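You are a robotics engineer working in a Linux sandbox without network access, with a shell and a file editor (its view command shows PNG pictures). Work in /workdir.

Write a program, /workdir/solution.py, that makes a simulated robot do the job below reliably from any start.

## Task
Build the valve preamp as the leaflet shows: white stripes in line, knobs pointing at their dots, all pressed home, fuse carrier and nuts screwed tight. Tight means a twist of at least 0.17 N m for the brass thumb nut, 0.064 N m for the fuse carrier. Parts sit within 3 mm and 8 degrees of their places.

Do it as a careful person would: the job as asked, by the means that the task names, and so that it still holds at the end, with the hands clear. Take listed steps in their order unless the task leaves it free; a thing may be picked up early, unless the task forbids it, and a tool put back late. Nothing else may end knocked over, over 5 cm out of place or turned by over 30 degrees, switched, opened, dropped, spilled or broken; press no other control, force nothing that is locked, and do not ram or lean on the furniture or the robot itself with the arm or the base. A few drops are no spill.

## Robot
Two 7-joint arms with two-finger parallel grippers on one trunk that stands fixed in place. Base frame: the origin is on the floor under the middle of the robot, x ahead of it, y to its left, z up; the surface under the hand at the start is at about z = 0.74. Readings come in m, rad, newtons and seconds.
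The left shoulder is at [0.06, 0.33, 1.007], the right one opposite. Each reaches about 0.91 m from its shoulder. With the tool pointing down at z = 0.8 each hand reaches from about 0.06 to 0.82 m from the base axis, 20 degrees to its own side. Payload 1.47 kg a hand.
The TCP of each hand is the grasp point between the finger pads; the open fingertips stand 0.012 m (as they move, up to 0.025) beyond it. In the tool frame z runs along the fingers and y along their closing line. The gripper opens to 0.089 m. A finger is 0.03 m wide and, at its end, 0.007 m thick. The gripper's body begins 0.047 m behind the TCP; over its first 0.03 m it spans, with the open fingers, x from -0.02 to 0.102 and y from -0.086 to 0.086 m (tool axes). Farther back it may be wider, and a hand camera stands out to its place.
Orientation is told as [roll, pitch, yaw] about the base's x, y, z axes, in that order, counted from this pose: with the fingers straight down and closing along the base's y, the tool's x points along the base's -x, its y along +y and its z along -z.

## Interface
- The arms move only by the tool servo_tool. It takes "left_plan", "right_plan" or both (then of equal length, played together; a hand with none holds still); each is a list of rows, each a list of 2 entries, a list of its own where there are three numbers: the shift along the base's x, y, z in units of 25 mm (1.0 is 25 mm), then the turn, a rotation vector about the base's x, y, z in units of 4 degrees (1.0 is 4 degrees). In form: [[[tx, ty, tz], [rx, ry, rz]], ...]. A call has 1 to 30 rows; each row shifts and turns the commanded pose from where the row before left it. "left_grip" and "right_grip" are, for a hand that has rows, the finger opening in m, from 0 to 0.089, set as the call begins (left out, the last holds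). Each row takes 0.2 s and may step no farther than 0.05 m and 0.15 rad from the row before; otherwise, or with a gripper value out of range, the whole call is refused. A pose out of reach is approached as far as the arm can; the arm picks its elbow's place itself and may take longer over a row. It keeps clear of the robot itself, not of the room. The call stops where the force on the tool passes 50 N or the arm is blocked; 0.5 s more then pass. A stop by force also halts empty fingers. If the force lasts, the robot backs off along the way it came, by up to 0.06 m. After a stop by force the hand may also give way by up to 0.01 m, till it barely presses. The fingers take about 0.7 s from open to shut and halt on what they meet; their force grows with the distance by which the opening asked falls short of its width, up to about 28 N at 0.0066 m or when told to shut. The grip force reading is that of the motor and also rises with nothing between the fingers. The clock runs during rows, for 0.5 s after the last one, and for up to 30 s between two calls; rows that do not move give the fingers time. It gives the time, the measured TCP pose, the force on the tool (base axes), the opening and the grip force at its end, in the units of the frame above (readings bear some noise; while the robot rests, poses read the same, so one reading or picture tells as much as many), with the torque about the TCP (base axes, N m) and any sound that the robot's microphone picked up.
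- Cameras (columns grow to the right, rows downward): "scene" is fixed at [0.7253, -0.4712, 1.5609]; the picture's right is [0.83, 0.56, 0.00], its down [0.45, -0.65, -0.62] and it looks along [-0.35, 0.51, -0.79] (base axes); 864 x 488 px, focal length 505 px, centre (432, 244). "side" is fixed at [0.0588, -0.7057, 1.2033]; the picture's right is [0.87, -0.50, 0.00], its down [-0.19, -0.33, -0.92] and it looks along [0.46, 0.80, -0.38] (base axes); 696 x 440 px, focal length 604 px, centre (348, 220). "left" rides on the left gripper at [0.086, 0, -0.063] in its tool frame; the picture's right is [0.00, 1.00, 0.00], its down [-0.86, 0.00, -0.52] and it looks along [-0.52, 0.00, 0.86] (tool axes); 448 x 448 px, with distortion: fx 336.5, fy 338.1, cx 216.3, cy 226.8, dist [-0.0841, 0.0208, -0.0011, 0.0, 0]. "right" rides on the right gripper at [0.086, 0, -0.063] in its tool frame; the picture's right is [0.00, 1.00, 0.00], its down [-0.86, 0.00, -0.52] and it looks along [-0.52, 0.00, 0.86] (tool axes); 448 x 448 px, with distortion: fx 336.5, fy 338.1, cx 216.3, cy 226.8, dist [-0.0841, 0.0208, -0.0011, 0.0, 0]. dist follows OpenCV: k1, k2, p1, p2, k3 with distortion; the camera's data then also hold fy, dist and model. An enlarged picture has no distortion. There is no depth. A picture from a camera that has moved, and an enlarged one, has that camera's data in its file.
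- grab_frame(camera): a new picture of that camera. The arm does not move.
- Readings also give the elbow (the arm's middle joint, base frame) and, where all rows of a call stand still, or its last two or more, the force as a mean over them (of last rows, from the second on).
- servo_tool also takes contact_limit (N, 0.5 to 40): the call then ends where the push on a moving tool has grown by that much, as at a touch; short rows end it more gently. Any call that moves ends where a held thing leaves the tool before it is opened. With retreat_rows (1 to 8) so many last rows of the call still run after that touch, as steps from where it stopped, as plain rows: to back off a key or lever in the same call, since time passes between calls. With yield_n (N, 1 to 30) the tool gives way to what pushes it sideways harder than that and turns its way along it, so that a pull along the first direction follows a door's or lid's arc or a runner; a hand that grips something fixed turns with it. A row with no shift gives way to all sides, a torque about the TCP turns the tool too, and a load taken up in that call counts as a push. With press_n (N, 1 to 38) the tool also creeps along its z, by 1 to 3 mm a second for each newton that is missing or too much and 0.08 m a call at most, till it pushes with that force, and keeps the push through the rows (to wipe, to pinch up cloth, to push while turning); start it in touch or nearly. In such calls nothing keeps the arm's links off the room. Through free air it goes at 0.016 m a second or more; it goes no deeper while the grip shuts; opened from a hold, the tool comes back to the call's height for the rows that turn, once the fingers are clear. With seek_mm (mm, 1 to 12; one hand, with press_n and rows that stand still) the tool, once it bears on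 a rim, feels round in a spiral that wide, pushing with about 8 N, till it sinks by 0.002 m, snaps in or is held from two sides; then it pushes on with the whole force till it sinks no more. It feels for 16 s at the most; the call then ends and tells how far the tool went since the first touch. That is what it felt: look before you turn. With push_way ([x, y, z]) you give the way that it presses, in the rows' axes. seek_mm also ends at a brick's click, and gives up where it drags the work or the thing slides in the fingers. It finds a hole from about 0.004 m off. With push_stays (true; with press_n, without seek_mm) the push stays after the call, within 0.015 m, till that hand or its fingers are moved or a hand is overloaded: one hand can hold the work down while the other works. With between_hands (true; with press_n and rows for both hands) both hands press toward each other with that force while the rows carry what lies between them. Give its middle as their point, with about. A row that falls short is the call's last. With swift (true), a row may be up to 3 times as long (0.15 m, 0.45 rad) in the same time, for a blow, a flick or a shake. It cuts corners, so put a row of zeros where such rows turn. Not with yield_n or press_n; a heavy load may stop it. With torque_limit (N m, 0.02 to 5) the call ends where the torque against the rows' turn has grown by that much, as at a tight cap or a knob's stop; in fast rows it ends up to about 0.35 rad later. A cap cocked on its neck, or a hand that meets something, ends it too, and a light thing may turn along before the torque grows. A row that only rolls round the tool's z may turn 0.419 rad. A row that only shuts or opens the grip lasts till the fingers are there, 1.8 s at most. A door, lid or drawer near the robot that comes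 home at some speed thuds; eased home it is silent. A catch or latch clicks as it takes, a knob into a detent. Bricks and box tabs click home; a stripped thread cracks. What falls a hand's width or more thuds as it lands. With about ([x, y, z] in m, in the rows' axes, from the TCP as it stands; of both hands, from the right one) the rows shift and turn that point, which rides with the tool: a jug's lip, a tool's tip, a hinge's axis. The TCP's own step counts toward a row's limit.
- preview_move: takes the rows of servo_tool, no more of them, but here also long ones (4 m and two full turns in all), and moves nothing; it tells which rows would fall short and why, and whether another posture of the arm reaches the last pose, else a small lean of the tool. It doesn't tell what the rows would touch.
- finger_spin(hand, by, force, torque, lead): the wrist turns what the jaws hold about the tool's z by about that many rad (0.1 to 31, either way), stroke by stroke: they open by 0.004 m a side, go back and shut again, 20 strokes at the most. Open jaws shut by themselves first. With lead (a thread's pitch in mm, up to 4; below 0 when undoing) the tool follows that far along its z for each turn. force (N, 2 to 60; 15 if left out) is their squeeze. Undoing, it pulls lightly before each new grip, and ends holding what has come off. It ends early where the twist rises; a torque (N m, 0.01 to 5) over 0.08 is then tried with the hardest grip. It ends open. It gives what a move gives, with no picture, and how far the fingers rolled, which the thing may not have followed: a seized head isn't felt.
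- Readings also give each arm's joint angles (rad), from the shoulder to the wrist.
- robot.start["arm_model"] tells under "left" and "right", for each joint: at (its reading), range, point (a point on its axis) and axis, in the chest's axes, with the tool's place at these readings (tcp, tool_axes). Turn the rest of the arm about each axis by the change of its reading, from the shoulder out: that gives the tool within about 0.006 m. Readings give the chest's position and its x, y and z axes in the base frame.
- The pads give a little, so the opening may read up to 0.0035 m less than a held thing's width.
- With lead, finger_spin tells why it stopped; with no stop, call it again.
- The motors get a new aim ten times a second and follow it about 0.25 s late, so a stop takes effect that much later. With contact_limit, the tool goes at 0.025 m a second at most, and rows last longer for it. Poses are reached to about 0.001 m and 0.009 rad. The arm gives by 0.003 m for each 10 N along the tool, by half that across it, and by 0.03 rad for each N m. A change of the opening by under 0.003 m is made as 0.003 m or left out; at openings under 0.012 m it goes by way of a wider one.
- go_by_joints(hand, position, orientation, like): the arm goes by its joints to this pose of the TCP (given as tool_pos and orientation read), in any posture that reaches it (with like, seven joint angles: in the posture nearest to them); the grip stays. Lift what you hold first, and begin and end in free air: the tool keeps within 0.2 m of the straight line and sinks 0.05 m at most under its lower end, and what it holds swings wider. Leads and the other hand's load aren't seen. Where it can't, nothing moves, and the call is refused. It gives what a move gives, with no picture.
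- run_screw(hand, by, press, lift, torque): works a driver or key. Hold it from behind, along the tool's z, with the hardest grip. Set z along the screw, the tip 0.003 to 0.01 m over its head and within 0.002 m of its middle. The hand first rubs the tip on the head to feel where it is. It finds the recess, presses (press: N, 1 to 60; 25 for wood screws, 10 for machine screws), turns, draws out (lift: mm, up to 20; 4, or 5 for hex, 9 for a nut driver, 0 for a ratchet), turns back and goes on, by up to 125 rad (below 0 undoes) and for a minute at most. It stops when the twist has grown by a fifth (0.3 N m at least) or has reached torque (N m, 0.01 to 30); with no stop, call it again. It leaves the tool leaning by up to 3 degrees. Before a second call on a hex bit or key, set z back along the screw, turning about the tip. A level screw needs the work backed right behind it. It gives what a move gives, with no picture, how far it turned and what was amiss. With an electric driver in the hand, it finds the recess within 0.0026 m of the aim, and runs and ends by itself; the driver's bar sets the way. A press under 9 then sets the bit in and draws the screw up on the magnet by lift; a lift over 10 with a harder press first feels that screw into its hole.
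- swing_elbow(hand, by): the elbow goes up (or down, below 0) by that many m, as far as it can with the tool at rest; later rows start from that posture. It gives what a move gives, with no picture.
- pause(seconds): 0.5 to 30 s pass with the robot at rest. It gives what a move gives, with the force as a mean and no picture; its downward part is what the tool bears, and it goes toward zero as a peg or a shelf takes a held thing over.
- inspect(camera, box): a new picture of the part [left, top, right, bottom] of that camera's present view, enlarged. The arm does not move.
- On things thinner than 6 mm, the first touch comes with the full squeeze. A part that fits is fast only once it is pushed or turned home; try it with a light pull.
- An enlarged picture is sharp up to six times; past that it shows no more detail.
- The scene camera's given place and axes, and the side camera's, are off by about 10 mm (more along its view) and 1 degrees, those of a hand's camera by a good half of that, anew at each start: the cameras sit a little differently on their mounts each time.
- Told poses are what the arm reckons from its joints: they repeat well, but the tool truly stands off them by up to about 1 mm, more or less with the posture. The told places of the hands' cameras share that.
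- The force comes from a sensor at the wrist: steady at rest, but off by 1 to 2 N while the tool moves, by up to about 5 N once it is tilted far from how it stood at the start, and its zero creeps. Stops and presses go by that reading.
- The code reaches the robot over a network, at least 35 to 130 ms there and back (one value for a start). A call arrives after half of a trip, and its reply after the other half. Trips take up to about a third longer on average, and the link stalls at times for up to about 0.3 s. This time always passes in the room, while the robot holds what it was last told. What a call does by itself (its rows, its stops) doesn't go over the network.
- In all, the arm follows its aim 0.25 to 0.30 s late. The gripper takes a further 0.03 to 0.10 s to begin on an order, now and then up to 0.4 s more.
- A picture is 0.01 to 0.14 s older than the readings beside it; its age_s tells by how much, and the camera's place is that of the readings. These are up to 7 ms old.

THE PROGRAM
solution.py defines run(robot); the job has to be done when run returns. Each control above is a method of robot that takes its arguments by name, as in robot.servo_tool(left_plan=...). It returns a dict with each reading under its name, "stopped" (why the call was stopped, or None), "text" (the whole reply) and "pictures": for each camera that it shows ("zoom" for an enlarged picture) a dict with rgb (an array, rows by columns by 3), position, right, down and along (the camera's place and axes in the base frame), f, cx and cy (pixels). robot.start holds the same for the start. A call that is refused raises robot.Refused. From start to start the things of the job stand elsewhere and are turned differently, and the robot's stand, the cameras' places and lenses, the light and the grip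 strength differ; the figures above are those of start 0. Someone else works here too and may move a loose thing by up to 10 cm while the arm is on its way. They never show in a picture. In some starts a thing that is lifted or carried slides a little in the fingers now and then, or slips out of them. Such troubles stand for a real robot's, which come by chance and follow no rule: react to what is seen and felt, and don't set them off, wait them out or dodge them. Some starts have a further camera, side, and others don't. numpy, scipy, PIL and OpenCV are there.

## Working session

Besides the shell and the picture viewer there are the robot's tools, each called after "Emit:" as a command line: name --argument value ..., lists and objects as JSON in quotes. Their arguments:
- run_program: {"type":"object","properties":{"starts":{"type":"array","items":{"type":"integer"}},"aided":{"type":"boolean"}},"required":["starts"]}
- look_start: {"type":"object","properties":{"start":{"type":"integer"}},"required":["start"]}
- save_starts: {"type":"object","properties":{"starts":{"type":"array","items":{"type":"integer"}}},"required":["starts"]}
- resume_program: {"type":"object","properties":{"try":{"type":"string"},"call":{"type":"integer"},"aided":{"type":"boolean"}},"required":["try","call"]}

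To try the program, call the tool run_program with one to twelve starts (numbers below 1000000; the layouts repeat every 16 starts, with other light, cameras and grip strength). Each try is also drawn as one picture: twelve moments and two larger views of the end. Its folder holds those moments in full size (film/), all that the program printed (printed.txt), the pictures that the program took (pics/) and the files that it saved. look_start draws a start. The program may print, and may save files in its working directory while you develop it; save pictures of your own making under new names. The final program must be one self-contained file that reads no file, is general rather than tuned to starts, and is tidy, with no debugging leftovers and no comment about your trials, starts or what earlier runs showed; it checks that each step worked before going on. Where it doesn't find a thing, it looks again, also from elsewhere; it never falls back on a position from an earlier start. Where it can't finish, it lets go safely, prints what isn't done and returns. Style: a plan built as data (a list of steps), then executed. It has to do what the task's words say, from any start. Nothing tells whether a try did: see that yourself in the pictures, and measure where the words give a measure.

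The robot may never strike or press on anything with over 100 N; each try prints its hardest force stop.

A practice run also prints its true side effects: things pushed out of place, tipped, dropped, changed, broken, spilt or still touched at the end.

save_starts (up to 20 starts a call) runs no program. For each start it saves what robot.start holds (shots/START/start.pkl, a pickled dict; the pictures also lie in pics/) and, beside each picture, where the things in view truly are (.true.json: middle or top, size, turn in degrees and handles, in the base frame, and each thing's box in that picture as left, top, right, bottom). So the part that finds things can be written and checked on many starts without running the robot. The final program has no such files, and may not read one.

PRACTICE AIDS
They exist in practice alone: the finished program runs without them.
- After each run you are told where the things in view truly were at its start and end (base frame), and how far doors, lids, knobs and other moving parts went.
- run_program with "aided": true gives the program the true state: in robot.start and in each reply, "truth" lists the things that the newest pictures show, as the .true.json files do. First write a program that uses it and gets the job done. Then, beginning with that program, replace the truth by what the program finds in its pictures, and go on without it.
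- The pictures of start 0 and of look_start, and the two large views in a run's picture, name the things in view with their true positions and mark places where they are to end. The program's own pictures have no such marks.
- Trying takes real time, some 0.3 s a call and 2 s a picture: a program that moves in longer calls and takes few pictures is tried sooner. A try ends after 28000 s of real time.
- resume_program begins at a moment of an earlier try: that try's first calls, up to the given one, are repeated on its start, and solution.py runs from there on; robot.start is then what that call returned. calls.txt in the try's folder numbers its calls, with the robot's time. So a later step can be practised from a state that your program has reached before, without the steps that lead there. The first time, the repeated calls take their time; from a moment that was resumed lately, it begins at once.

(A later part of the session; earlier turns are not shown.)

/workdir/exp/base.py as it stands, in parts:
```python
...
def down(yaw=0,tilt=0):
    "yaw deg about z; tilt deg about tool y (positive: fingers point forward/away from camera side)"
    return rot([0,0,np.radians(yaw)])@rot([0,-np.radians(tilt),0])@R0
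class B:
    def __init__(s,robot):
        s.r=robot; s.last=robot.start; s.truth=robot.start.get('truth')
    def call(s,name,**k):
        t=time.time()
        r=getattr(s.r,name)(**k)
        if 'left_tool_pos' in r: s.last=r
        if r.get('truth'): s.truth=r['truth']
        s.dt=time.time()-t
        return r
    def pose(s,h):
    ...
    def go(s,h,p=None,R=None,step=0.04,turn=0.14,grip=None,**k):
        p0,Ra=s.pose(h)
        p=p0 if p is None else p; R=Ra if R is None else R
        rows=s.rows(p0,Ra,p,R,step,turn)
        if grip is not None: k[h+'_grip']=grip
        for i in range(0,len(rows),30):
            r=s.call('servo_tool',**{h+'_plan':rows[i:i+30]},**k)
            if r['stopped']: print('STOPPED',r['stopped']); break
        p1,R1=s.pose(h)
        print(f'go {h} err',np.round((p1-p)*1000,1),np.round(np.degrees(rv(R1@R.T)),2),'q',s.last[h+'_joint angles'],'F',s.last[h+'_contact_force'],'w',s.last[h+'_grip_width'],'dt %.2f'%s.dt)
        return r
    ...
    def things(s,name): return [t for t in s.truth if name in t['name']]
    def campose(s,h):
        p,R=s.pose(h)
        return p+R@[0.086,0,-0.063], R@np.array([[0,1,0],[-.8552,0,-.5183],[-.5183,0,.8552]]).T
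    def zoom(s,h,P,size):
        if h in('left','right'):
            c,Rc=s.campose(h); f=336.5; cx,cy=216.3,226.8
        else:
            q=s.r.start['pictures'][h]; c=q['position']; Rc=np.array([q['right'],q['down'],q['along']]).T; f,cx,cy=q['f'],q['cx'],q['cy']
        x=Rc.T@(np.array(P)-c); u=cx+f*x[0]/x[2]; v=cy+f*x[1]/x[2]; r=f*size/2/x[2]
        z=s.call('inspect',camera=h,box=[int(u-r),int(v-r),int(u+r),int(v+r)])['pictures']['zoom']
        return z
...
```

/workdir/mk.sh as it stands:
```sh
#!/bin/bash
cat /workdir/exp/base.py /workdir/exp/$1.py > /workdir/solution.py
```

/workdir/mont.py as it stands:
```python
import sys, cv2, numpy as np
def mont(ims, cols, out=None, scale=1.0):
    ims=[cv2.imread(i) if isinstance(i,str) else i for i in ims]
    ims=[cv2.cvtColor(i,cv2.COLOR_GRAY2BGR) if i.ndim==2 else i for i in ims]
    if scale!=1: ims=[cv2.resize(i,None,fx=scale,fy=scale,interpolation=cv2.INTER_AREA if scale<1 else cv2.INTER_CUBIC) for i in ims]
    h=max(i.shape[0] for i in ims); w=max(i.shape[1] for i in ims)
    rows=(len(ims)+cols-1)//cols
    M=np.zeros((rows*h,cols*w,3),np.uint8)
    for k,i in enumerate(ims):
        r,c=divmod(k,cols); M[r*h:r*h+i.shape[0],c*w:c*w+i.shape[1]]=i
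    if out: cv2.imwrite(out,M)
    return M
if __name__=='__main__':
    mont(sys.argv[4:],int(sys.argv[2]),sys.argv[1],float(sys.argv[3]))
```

Emit:
run_program --starts '[1]' --aided true

```text
start 1: the program crashed; ended at 4 s after 4 calls; force stops 0; side effects: none; picture: runs/004_start1/film.png
truly, at the start (base frame, m): preamp chassis middle [0.516, 0.112, 0.834], turned -93.0 degrees; black valve guard middle [0.499, -0.248, 0.766], turned -3.0 degrees; small valve middle [0.491, 0.385, 0.769], turned 79.0 degrees; small valve middle [0.626, 0.327, 0.791], turned -93.0 degrees; large valve middle [0.556, 0.33, 0.799], turned -93.0 degrees; red input transformer middle [0.353, 0.15, 0.769], turned 51.0 degrees; blue capacitor middle [0.466, -0.106, 0.793], turned -93.0 degrees; screening can middle [0.709, 0.375, 0.771], turned 156.0 degrees; brass thumb nut middle [0.437, 0.439, 0.76], turned -26.0 degrees; blue capacitor middle [0.536, -0.109, 0.793], turned -93.0 degrees; screening can middle [0.402, 0.492, 0.77], turned -102.0 degrees; brass thumb nut middle [0.539, 0.472, 0.76], turned -22.0 degrees; fuse carrier middle [0.394, -0.029, 0.762], turned 24.0 degrees; red pointer knob middle [0.479, -0.18, 0.761], turned -54.0 degrees; blue pointer knob middle [0.569, -0.195, 0.761], turned 88.0 degrees; yellow pointer knob middle [0.343, -0.122, 0.761], turned 0.0 degrees
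truly, at the end (base frame, m): preamp chassis middle [0.516, 0.112, 0.834], turned -93.0 degrees; black valve guard middle [0.499, -0.248, 0.766], turned -3.0 degrees; small valve middle [0.491, 0.385, 0.769], turned 79.0 degrees; small valve middle [0.626, 0.327, 0.791], turned -93.0 degrees; large valve middle [0.556, 0.33, 0.799], turned -93.0 degrees; red input transformer middle [0.353, 0.15, 0.769], turned 51.0 degrees; blue capacitor middle [0.466, -0.106, 0.793], turned -93.0 degrees; screening can middle [0.709, 0.375, 0.771], turned 156.0 degrees; brass thumb nut middle [0.437, 0.439, 0.76], turned -26.0 degrees; blue capacitor middle [0.536, -0.109, 0.793], turned -93.0 degrees; screening can middle [0.402, 0.492, 0.77], turned -102.0 degrees; brass thumb nut middle [0.539, 0.472, 0.76], turned -22.0 degrees; fuse carrier middle [0.394, -0.029, 0.762], turned 24.0 degrees; red pointer knob middle [0.479, -0.18, 0.761], turned -54.0 degrees; blue pointer knob middle [0.569, -0.195, 0.761], turned 88.0 degrees; yellow pointer knob middle [0.343, -0.122, 0.761], turned 0.0 degrees
go right err [ 0.4 -0.4 -0.2] [ 0.   -0.   -0.06] q [1.025, -0.447, -0.41, 2.339, -0.185, 1.223, -2.428] F [-0.1, 0.1, 0.2] w 0.0888 dt 0.46
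go right err [-0.5 -0.1  0.1] [-0.    0.11  0.17] q [0.944, -0.269, -0.677, 2.161, -0.178, 1.201, -2.794] F [0.1, 0.3, 0.1] w 0.0888 dt 0.68
go right err [0.  0.2 0. ] [-0.11 -0.11 -0.17] q [0.939, -0.129, -0.726, 2.353, -0.113, 0.888, -2.85] F [0.1, 0.1, 0.2] w 0.0888 dt 0.54
black valve guard
Traceback (most recent call last):
  File "solution.py", line 72, in run
    b.zoom(h,P,max(t['size'])*1.25+0.01)
    ~~~~~~^^^^^^^^^^^^^^^^^^^^^^^^^^^^^^
  File "solution.py", line 49, in zoom
    z=s.call('inspect',camera=h,box=[int(u-r),int(v-r),int(u+r),int(v+r)])['pictures']['zoom']
      ~~~~~~^^^^^^^^^^^^^^^^^^^^^^^^^^^^^^^^^^^^^^^^^^^^^^^^^^^^^^^^^^^^^^
  File "solution.py", line 14, in call
    r=getattr(s.r,name)(**k)
Refused: -39 is not a number from 0 to 448
```

```bash
cd /workdir; d=$(ls -d runs/* | tail -1); python3 mont.py v/a.png 4 1 $(ls $d/pics/*zoom.png | head -16);  python3 mont.py v/b.png 3 1 $(ls $d/pics/*zoom.png | tail -6); head -12 $d/printed.txt
```

```text
go right err [ 0.4 -0.4 -0.2] [ 0.   -0.   -0.06] q [1.025, -0.447, -0.41, 2.339, -0.185, 1.223, -2.428] F [-0.1, 0.1, 0.2] w 0.0888 dt 0.46
go right err [-0.5 -0.1  0.1] [-0.    0.11  0.17] q [0.944, -0.269, -0.677, 2.161, -0.178, 1.201, -2.794] F [0.1, 0.3, 0.1] w 0.0888 dt 0.68
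go right err [0.  0.2 0. ] [-0.11 -0.11 -0.17] q [0.939, -0.129, -0.726, 2.353, -0.113, 0.888, -2.85] F [0.1, 0.1, 0.2] w 0.0888 dt 0.54
black valve guard
Traceback (most recent call last):
  File "solution.py", line 72, in run
    b.zoom(h,P,max(t['size'])*1.25+0.01)
Traceback (most recent call last):
  File "/workdir/mont.py", line 14, in <module>
    mont(sys.argv[4:],int(sys.argv[2]),sys.argv[1],float(sys.argv[3]))
    ~~~~^^^^^^^^^^^^^^^^^^^^^^^^^^^^^^^^^^^^^^^^^^^^^^^^^^^^^^^^^^^^^^
  File "/workdir/mont.py", line 6, in mont
    h=max(i.shape[0] for i in ims); w=max(i.shape[1] for i in ims)
ValueError: max() iterable argument is empty
ls: cannot access 'runs/004_start1/pics/*zoom.png': No such file or directory
Traceback (most recent call last):
  File "/workdir/mont.py", line 14, in <module>
    mont(sys.argv[4:],int(sys.argv[2]),sys.argv[1],float(sys.argv[3]))
    ~~~~^^^^^^^^^^^^^^^^^^^^^^^^^^^^^^^^^^^^^^^^^^^^^^^^^^^^^^^^^^^^^^
  File "/workdir/mont.py", line 6, in mont
    h=max(i.shape[0] for i in ims); w=max(i.shape[1] for i in ims)
ValueError: max() iterable argument is empty
```

View /workdir/v/a.png

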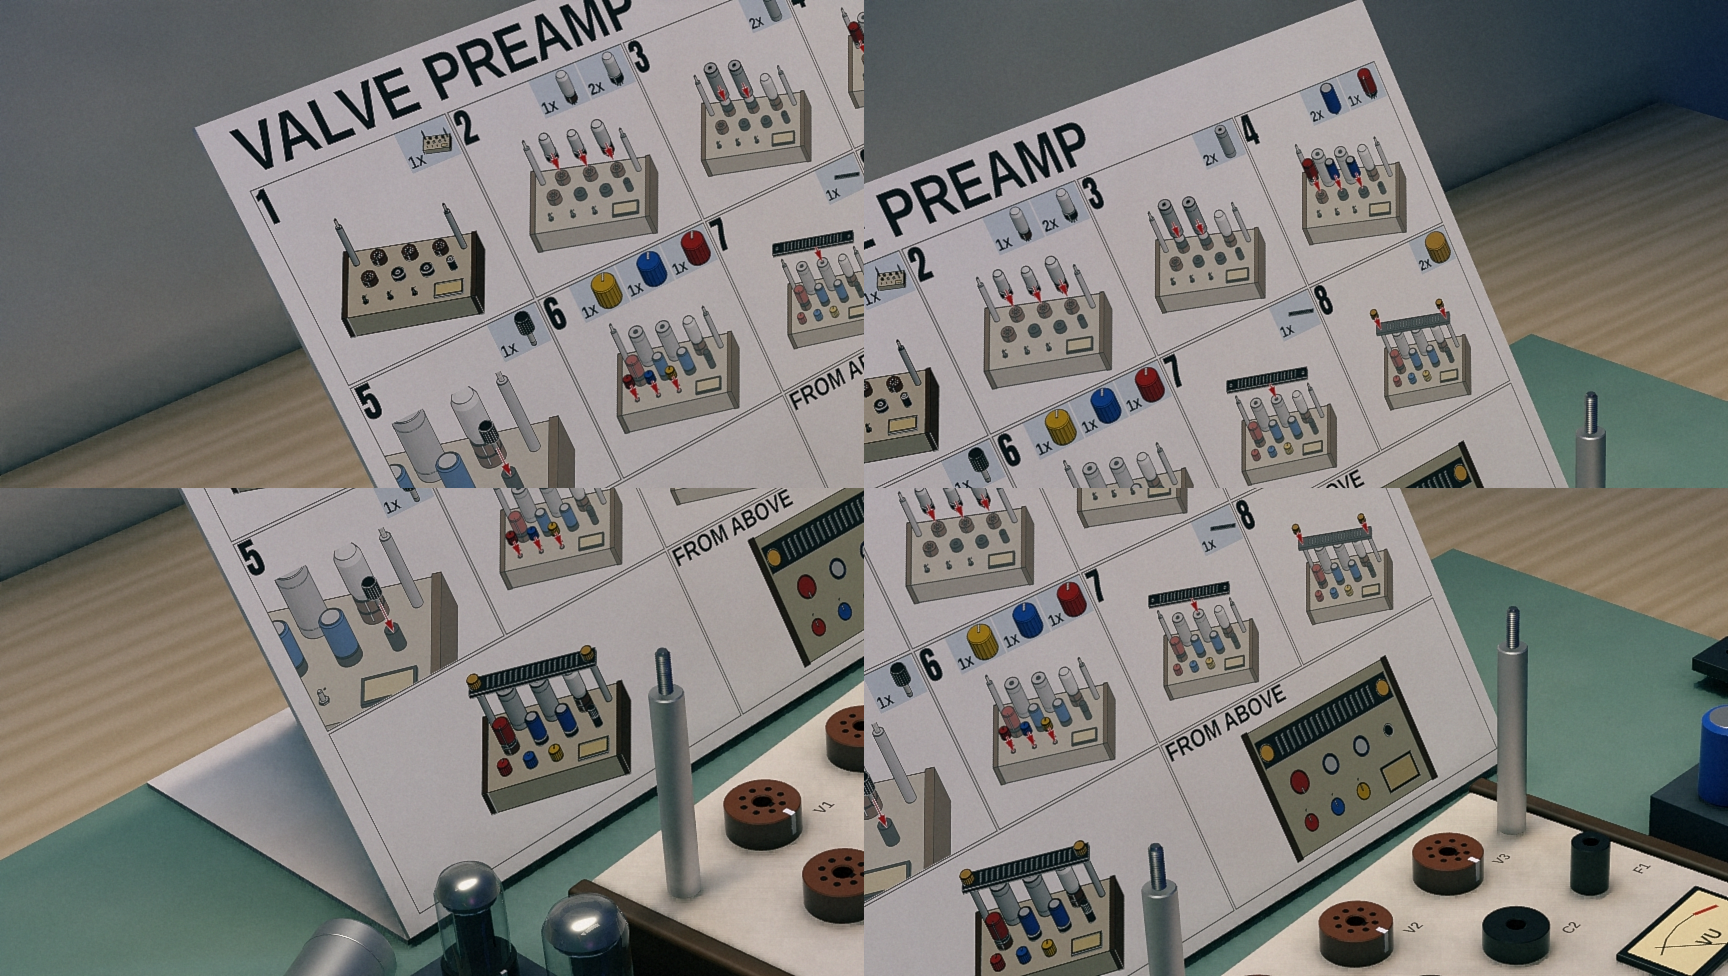

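View /workdir/v/b.png

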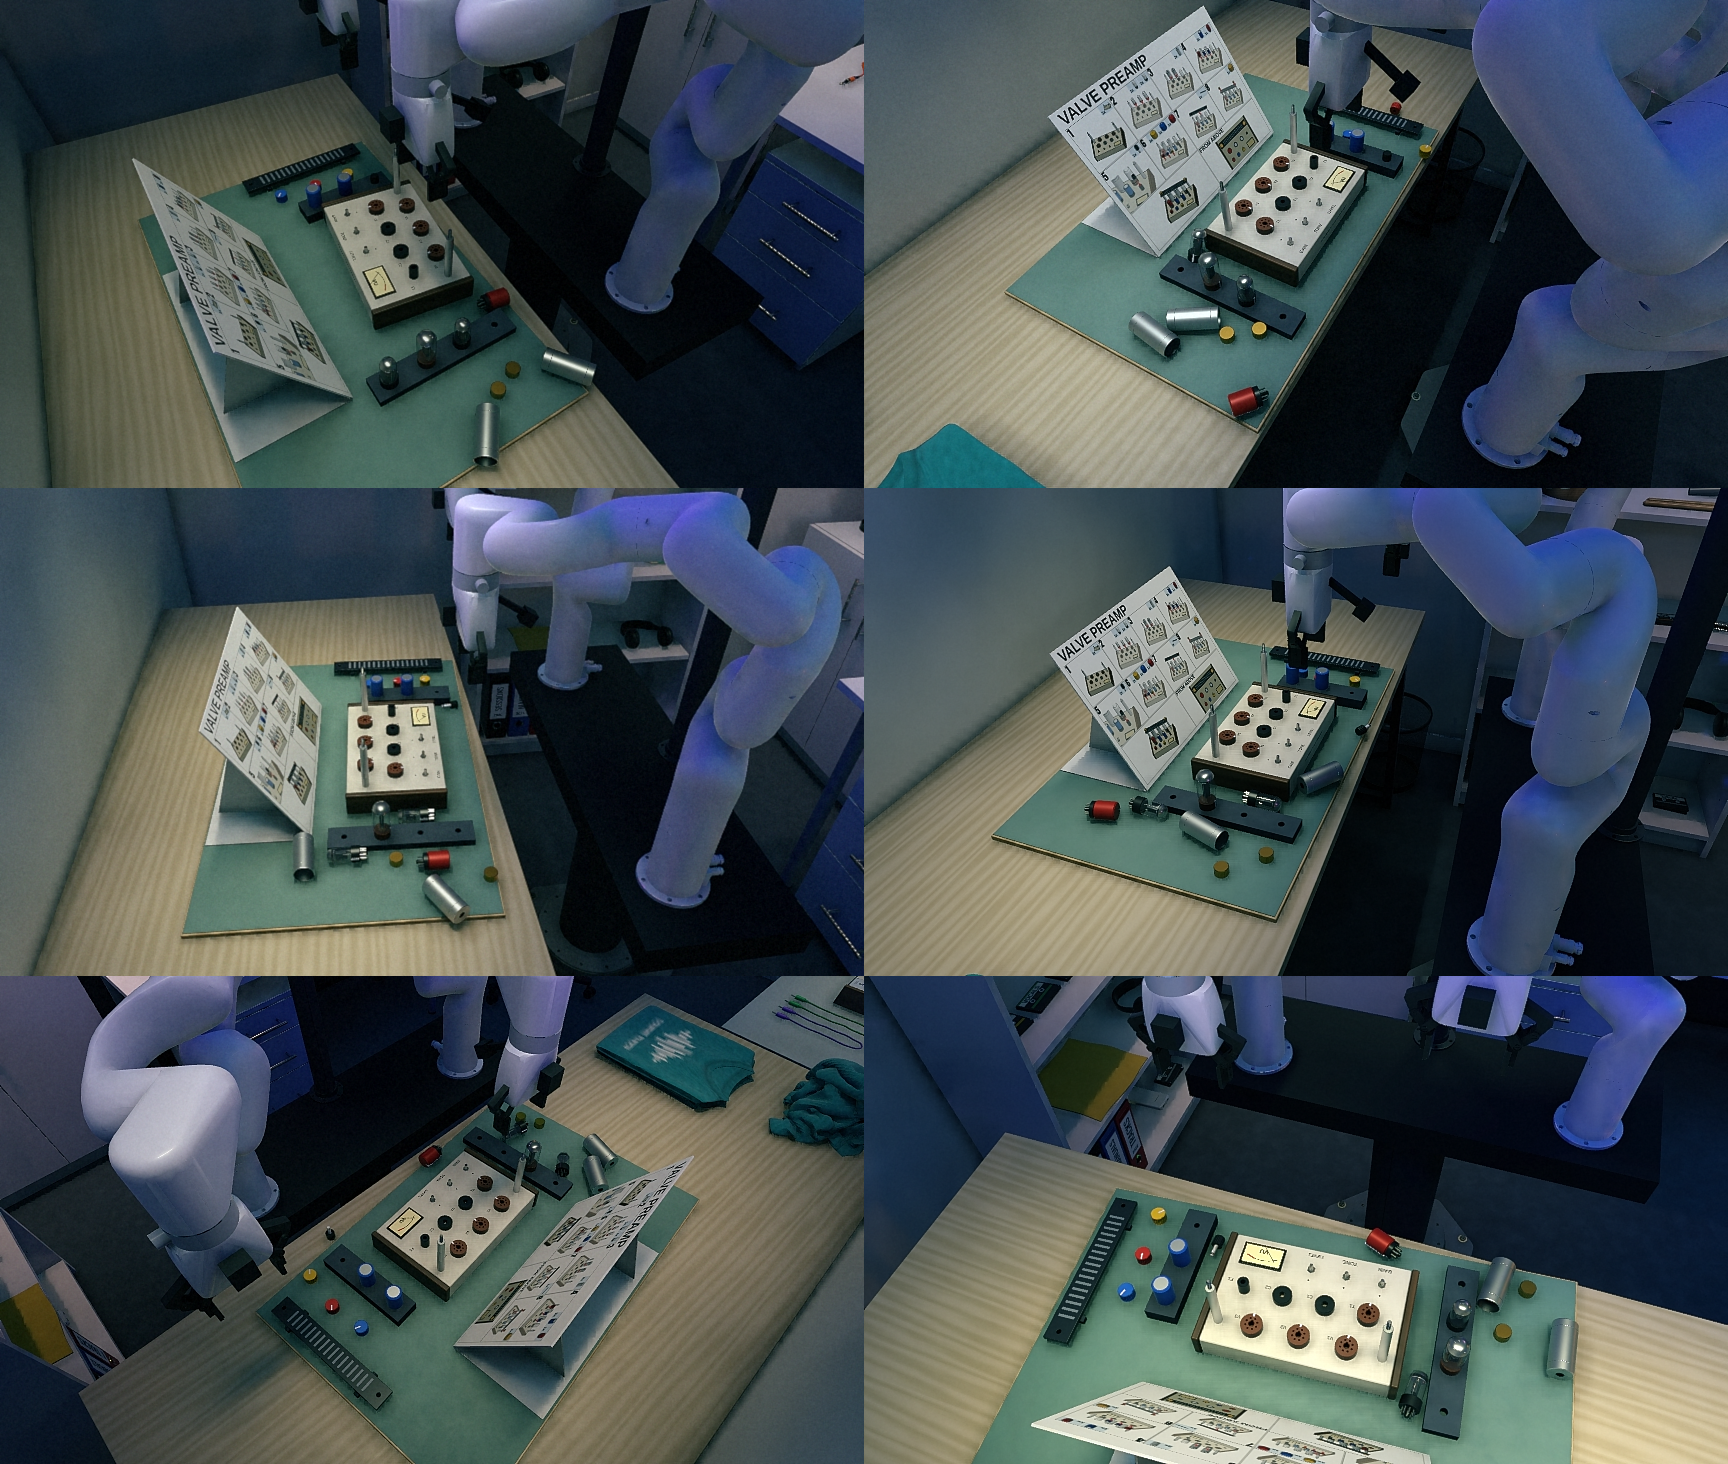

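```bash
cd /workdir; python3 - <<'E'
s=open('exp/base.py').read()
s=s.replace("box=[int(u-r),int(v-r),int(u+r),int(v+r)]","box=np.clip([u-r,v-r,u+r,v+r],0,[W,H,W,H]).astype(int).tolist()")
s=s.replace("f=336.5; cx","W=H=448; f=336.5; cx").replace("q=s.r.start['pictures'][h];","q=s.r.start['pictures'][h]; H,W=q['rgb'].shape[:2];")
open('exp/base.py','w').write(s)
E
./mk.sh e1
```

```text
(no output)
```

Emit:
run_program --starts '[1]' --aided true

```text
start 1: the program ran to its end; ended at 67 s after 70 calls; force stops 0; side effects: none; picture: runs/005_start1/film.png
truly, at the start (base frame, m): preamp chassis middle [0.516, 0.112, 0.834], turned -93.0 degrees; black valve guard middle [0.499, -0.248, 0.766], turned -3.0 degrees; small valve middle [0.491, 0.385, 0.769], turned 79.0 degrees; small valve middle [0.626, 0.327, 0.791], turned -93.0 degrees; large valve middle [0.556, 0.33, 0.799], turned -93.0 degrees; red input transformer middle [0.353, 0.15, 0.769], turned 51.0 degrees; blue capacitor middle [0.466, -0.106, 0.793], turned -93.0 degrees; screening can middle [0.709, 0.375, 0.771], turned 156.0 degrees; brass thumb nut middle [0.437, 0.439, 0.76], turned -26.0 degrees; blue capacitor middle [0.536, -0.109, 0.793], turned -93.0 degrees; screening can middle [0.402, 0.492, 0.77], turned -102.0 degrees; brass thumb nut middle [0.539, 0.472, 0.76], turned -22.0 degrees; fuse carrier middle [0.394, -0.029, 0.762], turned 24.0 degrees; red pointer knob middle [0.479, -0.18, 0.761], turned -54.0 degrees; blue pointer knob middle [0.569, -0.195, 0.761], turned 88.0 degrees; yellow pointer knob middle [0.343, -0.122, 0.761], turned 0.0 degrees
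truly, at the end (base frame, m): preamp chassis middle [0.516, 0.112, 0.834], turned -93.0 degrees; black valve guard middle [0.499, -0.248, 0.766], turned -3.0 degrees; small valve middle [0.491, 0.385, 0.769], turned 79.0 degrees; small valve middle [0.626, 0.327, 0.791], turned -93.0 degrees; large valve middle [0.556, 0.33, 0.799], turned -93.0 degrees; red input transformer middle [0.353, 0.15, 0.769], turned 51.0 degrees; blue capacitor middle [0.466, -0.106, 0.793], turned -93.0 degrees; screening can middle [0.709, 0.375, 0.771], turned 156.0 degrees; brass thumb nut middle [0.437, 0.439, 0.76], turned -26.0 degrees; blue capacitor middle [0.536, -0.109, 0.793], turned -93.0 degrees; screening can middle [0.402, 0.492, 0.77], turned -102.0 degrees; brass thumb nut middle [0.539, 0.472, 0.76], turned -22.0 degrees; fuse carrier middle [0.394, -0.029, 0.762], turned 24.0 degrees; red pointer knob middle [0.479, -0.18, 0.761], turned -54.0 degrees; blue pointer knob middle [0.569, -0.195, 0.761], turned 88.0 degrees; yellow pointer knob middle [0.343, -0.122, 0.761], turned 0.0 degrees
, -2.908] F [0.4, 0.2, 0.1] w 0.0888 dt 0.51
go left err [-1.  -0.4  0.2] [-0.29 -0.23  0.11] q [1.47, -0.782, -1.56, 2.108, -0.852, 1.201, -2.838] F [0.1, -0.1, 0.0] w 0.0888 dt 0.66
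brass thumb nut
zoom dt 0.5116870403289795
go right err [ 0.2 -0.5 -0.4] [-0.   -0.11 -0.  ] q [1.033, 0.072, -0.586, 1.874, 0.04, 1.206, -2.705] F [0.1, -0.1, -0.4] w 0.0888 dt 0.48
go right err [-0.2  0.2  0.6] [ 0.29 -0.12 -0.17] q [1.168, -0.183, -0.356, 2.129, -0.068, 1.18, -2.295] F [0.0, 0.0, 0.2] w 0.0888 dt 0.96
go right err [ 1.5 -0.5  0.2] [-0.11  0.23  0.11] q [1.147, -0.052, -0.361, 2.313, -0.021, 0.881, -2.344] F [0.2, -0.1, 0.3] w 0.0888 dt 0.50
fuse carrier
zoom dt 0.5889317989349365
go right err [-1.3  0.1 -0.3] [ 0.   -0.23 -0.  ] q [1.213, -0.182, -0.4, 2.124, -0.077, 1.187, -2.295] F [0.0, 0.0, -0.2] w 0.0888 dt 0.56
go right err [0.7 0.8 0.3] [-0.11  0.23  0.17] q [1.031, -0.246, -0.602, 2.154, -0.148, 1.199, -2.648] F [0.0, -0.2, 0.0] w 0.0888 dt 0.68
go right err [ 0.3 -0.8  0.4] [-0.23  0.   -0.4 ] q [1.016, -0.11, -0.637, 2.36, -0.089, 0.874, -2.695] F [-0.2, -0.1, 0.4] w 0.0888 dt 0.85
red pointer knob
zoom dt 0.5061814785003662
go right err [-0.5 -0.1 -0.3] [ 0.11 -0.23  0.  ] q [1.056, -0.262, -0.625, 2.166, -0.168, 1.192, -2.625] F [0.0, 0.1, 0.3] w 0.0888 dt 0.45
go right err [ 0.6  0.1 -0.5] [0.29 0.23 0.06] q [0.997, 0.091, -0.752, 1.866, 0.073, 1.213, -2.923] F [-0.1, -0.1, 0.0] w 0.0888 dt 0.53
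go right err [-0.8  0.4  0.2] [-0.17 -0.    0.17] q [1.004, 0.218, -0.761, 2.059, 0.183, 0.932, -3.0] F [0.3, -0.3, 0.6] w 0.0888 dt 0.47
blue pointer knob
zoom dt 0.6363723278045654
go right err [0.3 0.2 0. ] [ 0.06 -0.11  0.  ] q [1.005, 0.082, -0.752, 1.874, 0.058, 1.206, -2.909] F [0.0, -0.1, 0.2] w 0.0888 dt 0.88
go right err [ 0.   0.3 -0.2] [ 0.11 -0.11  0.11] q [1.126, -0.56, -0.358, 2.426, -0.197, 1.251, -2.26] F [-0.1, 0.0, 0.2] w 0.0888 dt 0.75
go right err [-0.5  0.   0.3] [-0.23  0.23 -0.29] q [1.115, -0.433, -0.414, 2.646, -0.215, 0.913, -2.267] F [-0.2, 0.3, 0.2] w 0.0888 dt 0.57
yellow pointer knob
zoom dt 0.5741486549377441
go right err [ 0.2 -0.3 -0.5] [ 0.11 -0.12 -0.11] q [0.904, -0.798, -0.545, 2.351, -0.38, 1.517, -2.609] F [0.1, 0.0, 0.1] w 0.0888 dt 0.73
go left err [ 0.   0.7 -0.4] [ 0.17 -0.17  0.12] q [1.22, -0.784, -0.792, 2.22, -0.529, 1.531, -2.524] F [-0.2, 0.1, 0.1] w 0.0888 dt 1.07
go left err [-8.   7.7 -0.2] [-0.   -1.7  -0.11] q [3.06, -1.04, -1.695, 0.661, -0.764, 2.288, -2.328] F [0.4, -0.3, -0.3] w 0.0888 dt 1.10
```

```bash
cd /workdir; d=$(ls -d runs/* | tail -1); python3 mont.py v/a.png 4 1 $(ls $d/pics/*zoom.png | head -16);  python3 mont.py v/b.png 3 1 $(ls $d/pics/*zoom.png | tail -6); grep "zoom dt" $d/printed.txt | head -3
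```

```text
zoom dt 0.5212154388427734
zoom dt 0.48488950729370117
zoom dt 0.6282625198364258
```

View /workdir/v/a.png

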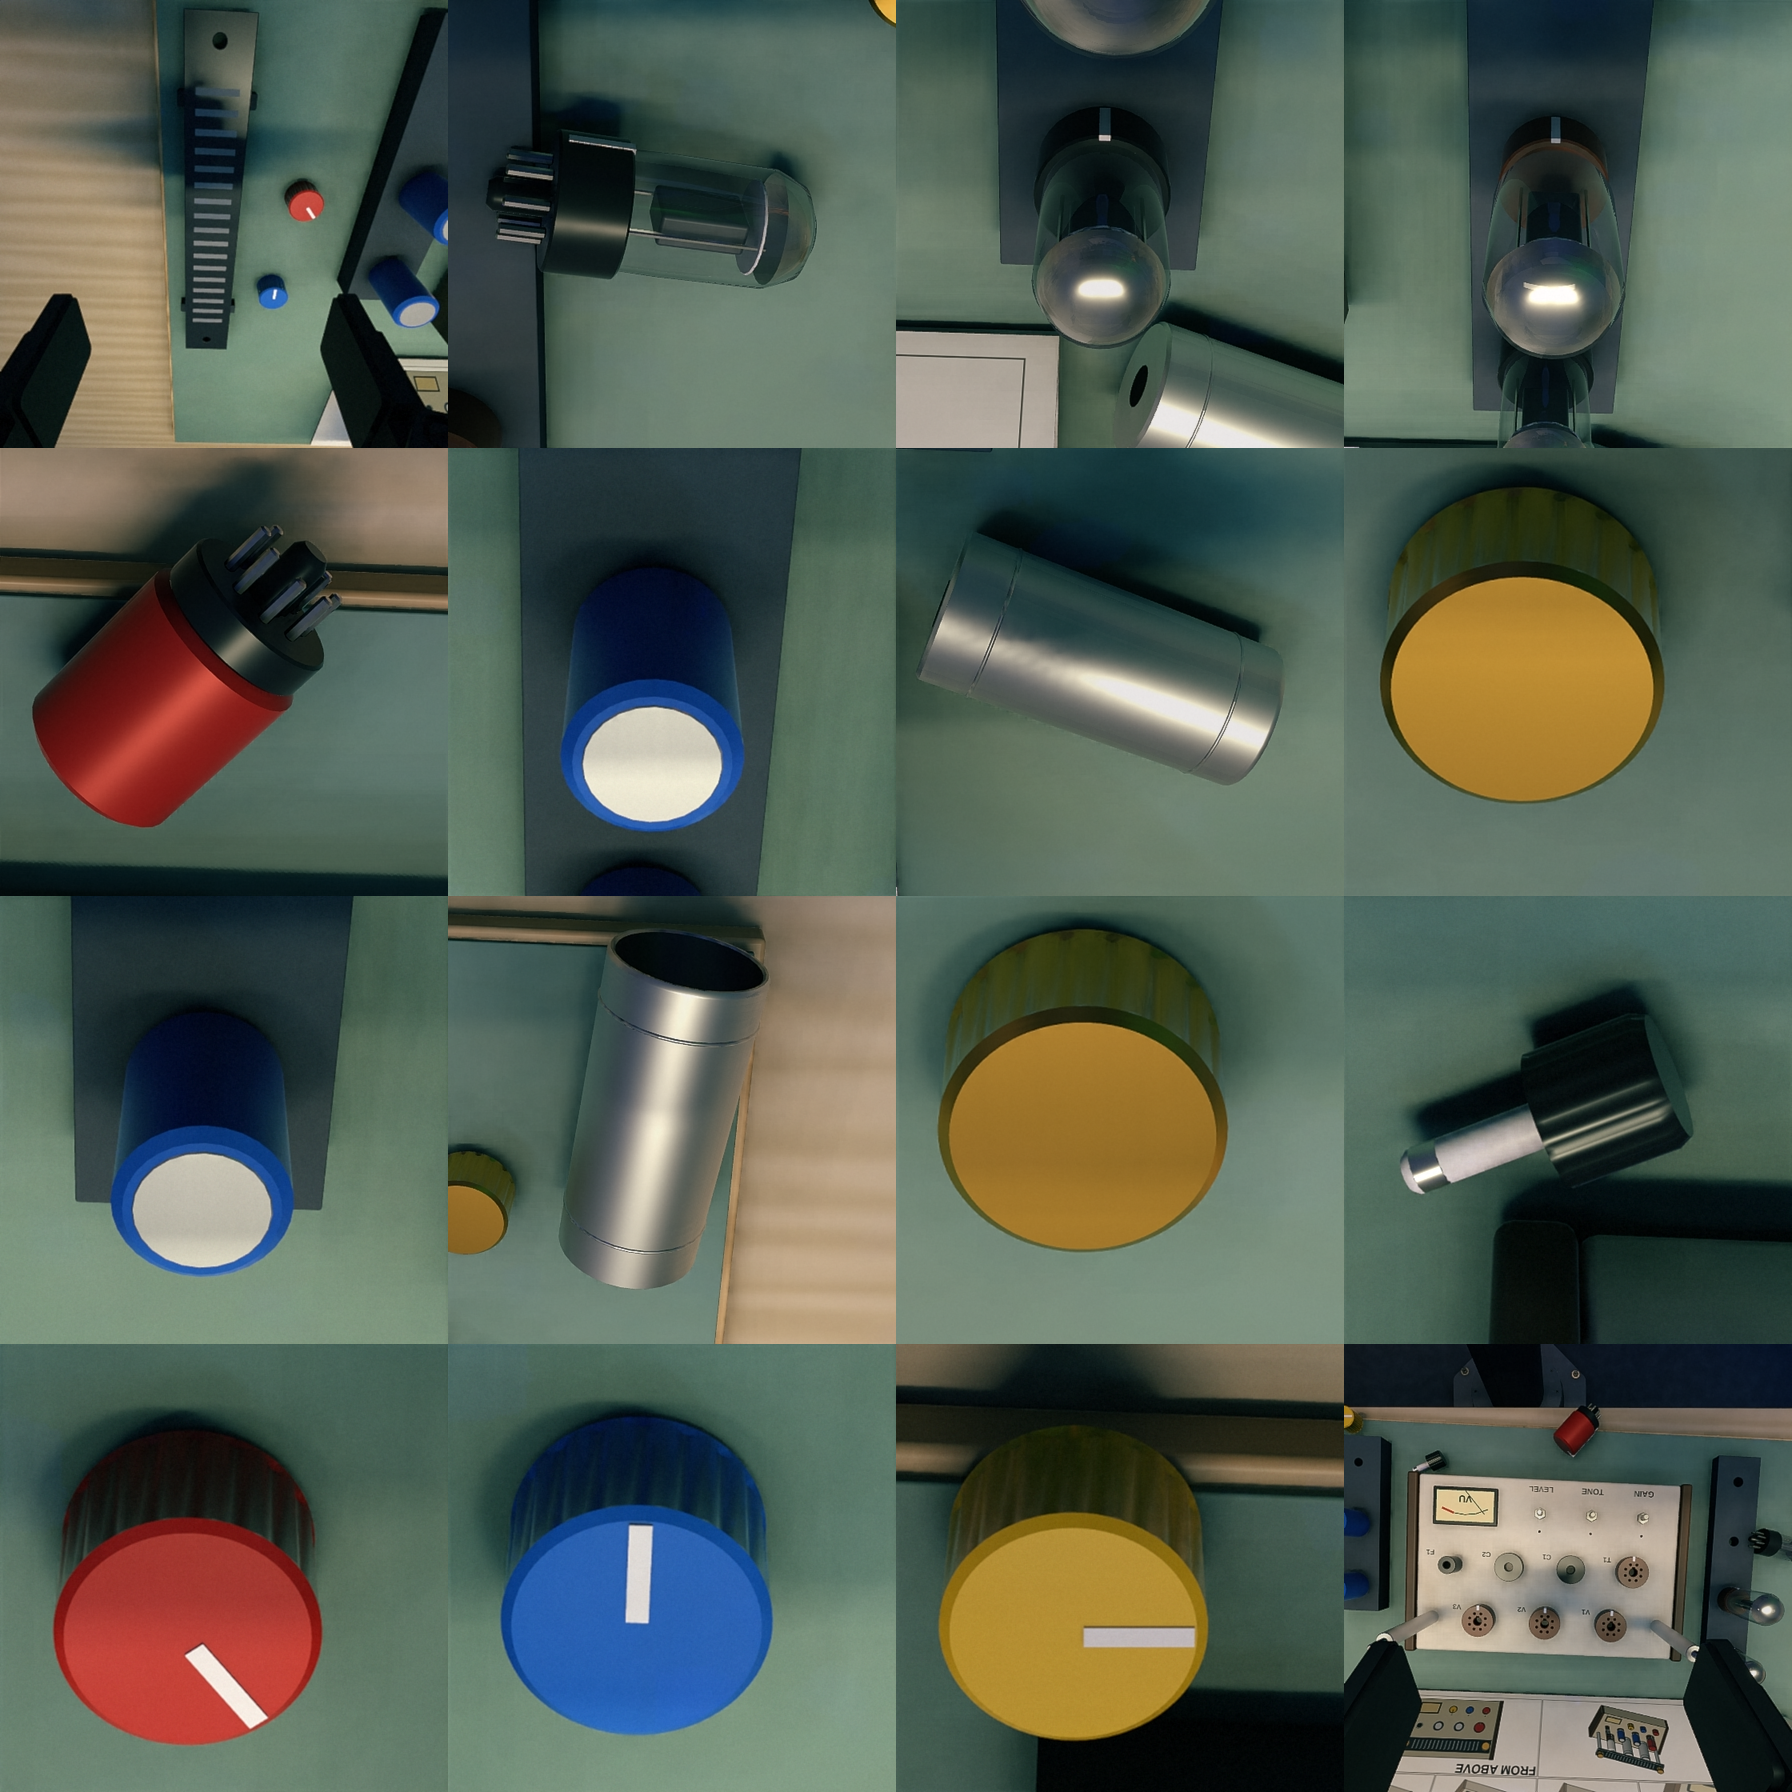

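View /workdir/v/b.png

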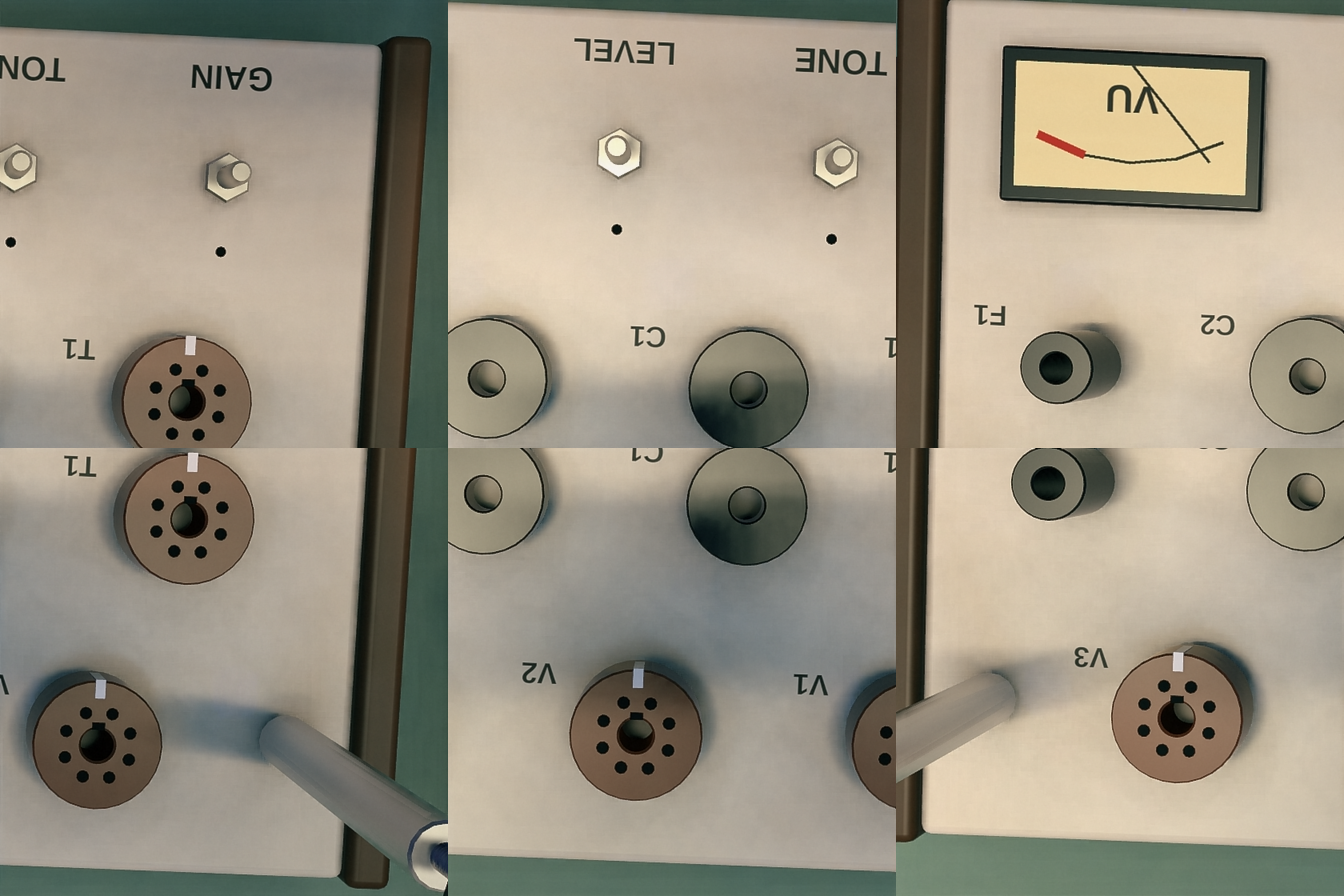

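```bash
cd /workdir; python3 - <<'E'
s=open('exp/base.py').read()
s=s.replace("        print(f'go {h} err'","        if s.verbose: print(f'go {h} err'").replace("class B:\n","class B:\n    verbose=True\n")
open('exp/base.py','w').write(s)
E
cat > exp/e2.py <<'E'
def run(robot):
    b=B(robot); b.verbose=False; T=b.truth; views=[]
    def shot(h,tag,box):
        z=b.call('inspect',camera=h,box=box)['pictures']['zoom']
        z=dict(z); z['rgb']=cv2.imencode('.png',z['rgb'])[1]; views.append((h,tag,z,b.last[h+'_joint angles']))
    C=np.array(b.things('chassis')[0]['centre']); C[2]=0.79
    park={'left':[0.33,0.45,1.1],'right':[0.33,-0.45,1.1]}
    for h in park: b.go(h,park[h],down())
    for h,sg in (('left',1),('right',-1)):
        b.go(h,[0.40,sg*0.12,1.14],down(0,-12)); shot(h,'first',[0,0,448,448])
        for dy in (0.36,0.19,0.0):
            R=down(0,-15); cam=np.array([C[0]-0.12,C[1]+sg*dy,1.15])
            b.go(h,cam-R@[0.086,0,-0.063],R)
            for bx in ([0,0,224,224],[224,0,448,224],[0,224,224,448],[224,224,448,448]): shot(h,f'survey{dy}',bx)
        P=np.array([min(C[0],0.55),C[1]+sg*0.04,1.0])
        for yaw,tilt in ((0,0),(-sg*70,0),(-sg*140,0),(-sg*70,0),(-sg*35,25)):
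            Q=P if tilt==0 else P+[0,0,-0.03]
            b.go(h,Q,down(yaw,tilt))
            c,Rc=b.campose(h); x=Rc.T@(C+[0,sg*0.03,0]-c); u=216+336*x[0]/x[2]; v=227+336*x[1]/x[2]
            u=int(np.clip(u,125,323)); v=int(np.clip(v,125,323))
            shot(h,'cal',[u-125,v-125,u+125,v+125])
        if h=='left':
            b.go(h,[0.45,C[1]+0.03,1.05],down(0,30))
            for bx in ([0,0,448,448],[60,60,260,260],[200,60,400,260]): shot(h,'leaf',bx)
        b.go(h,park[h],down())
    pickle.dump((views,T),open('views.pkl','wb'))
E
./mk.sh e2
```

```text
(no output)
```

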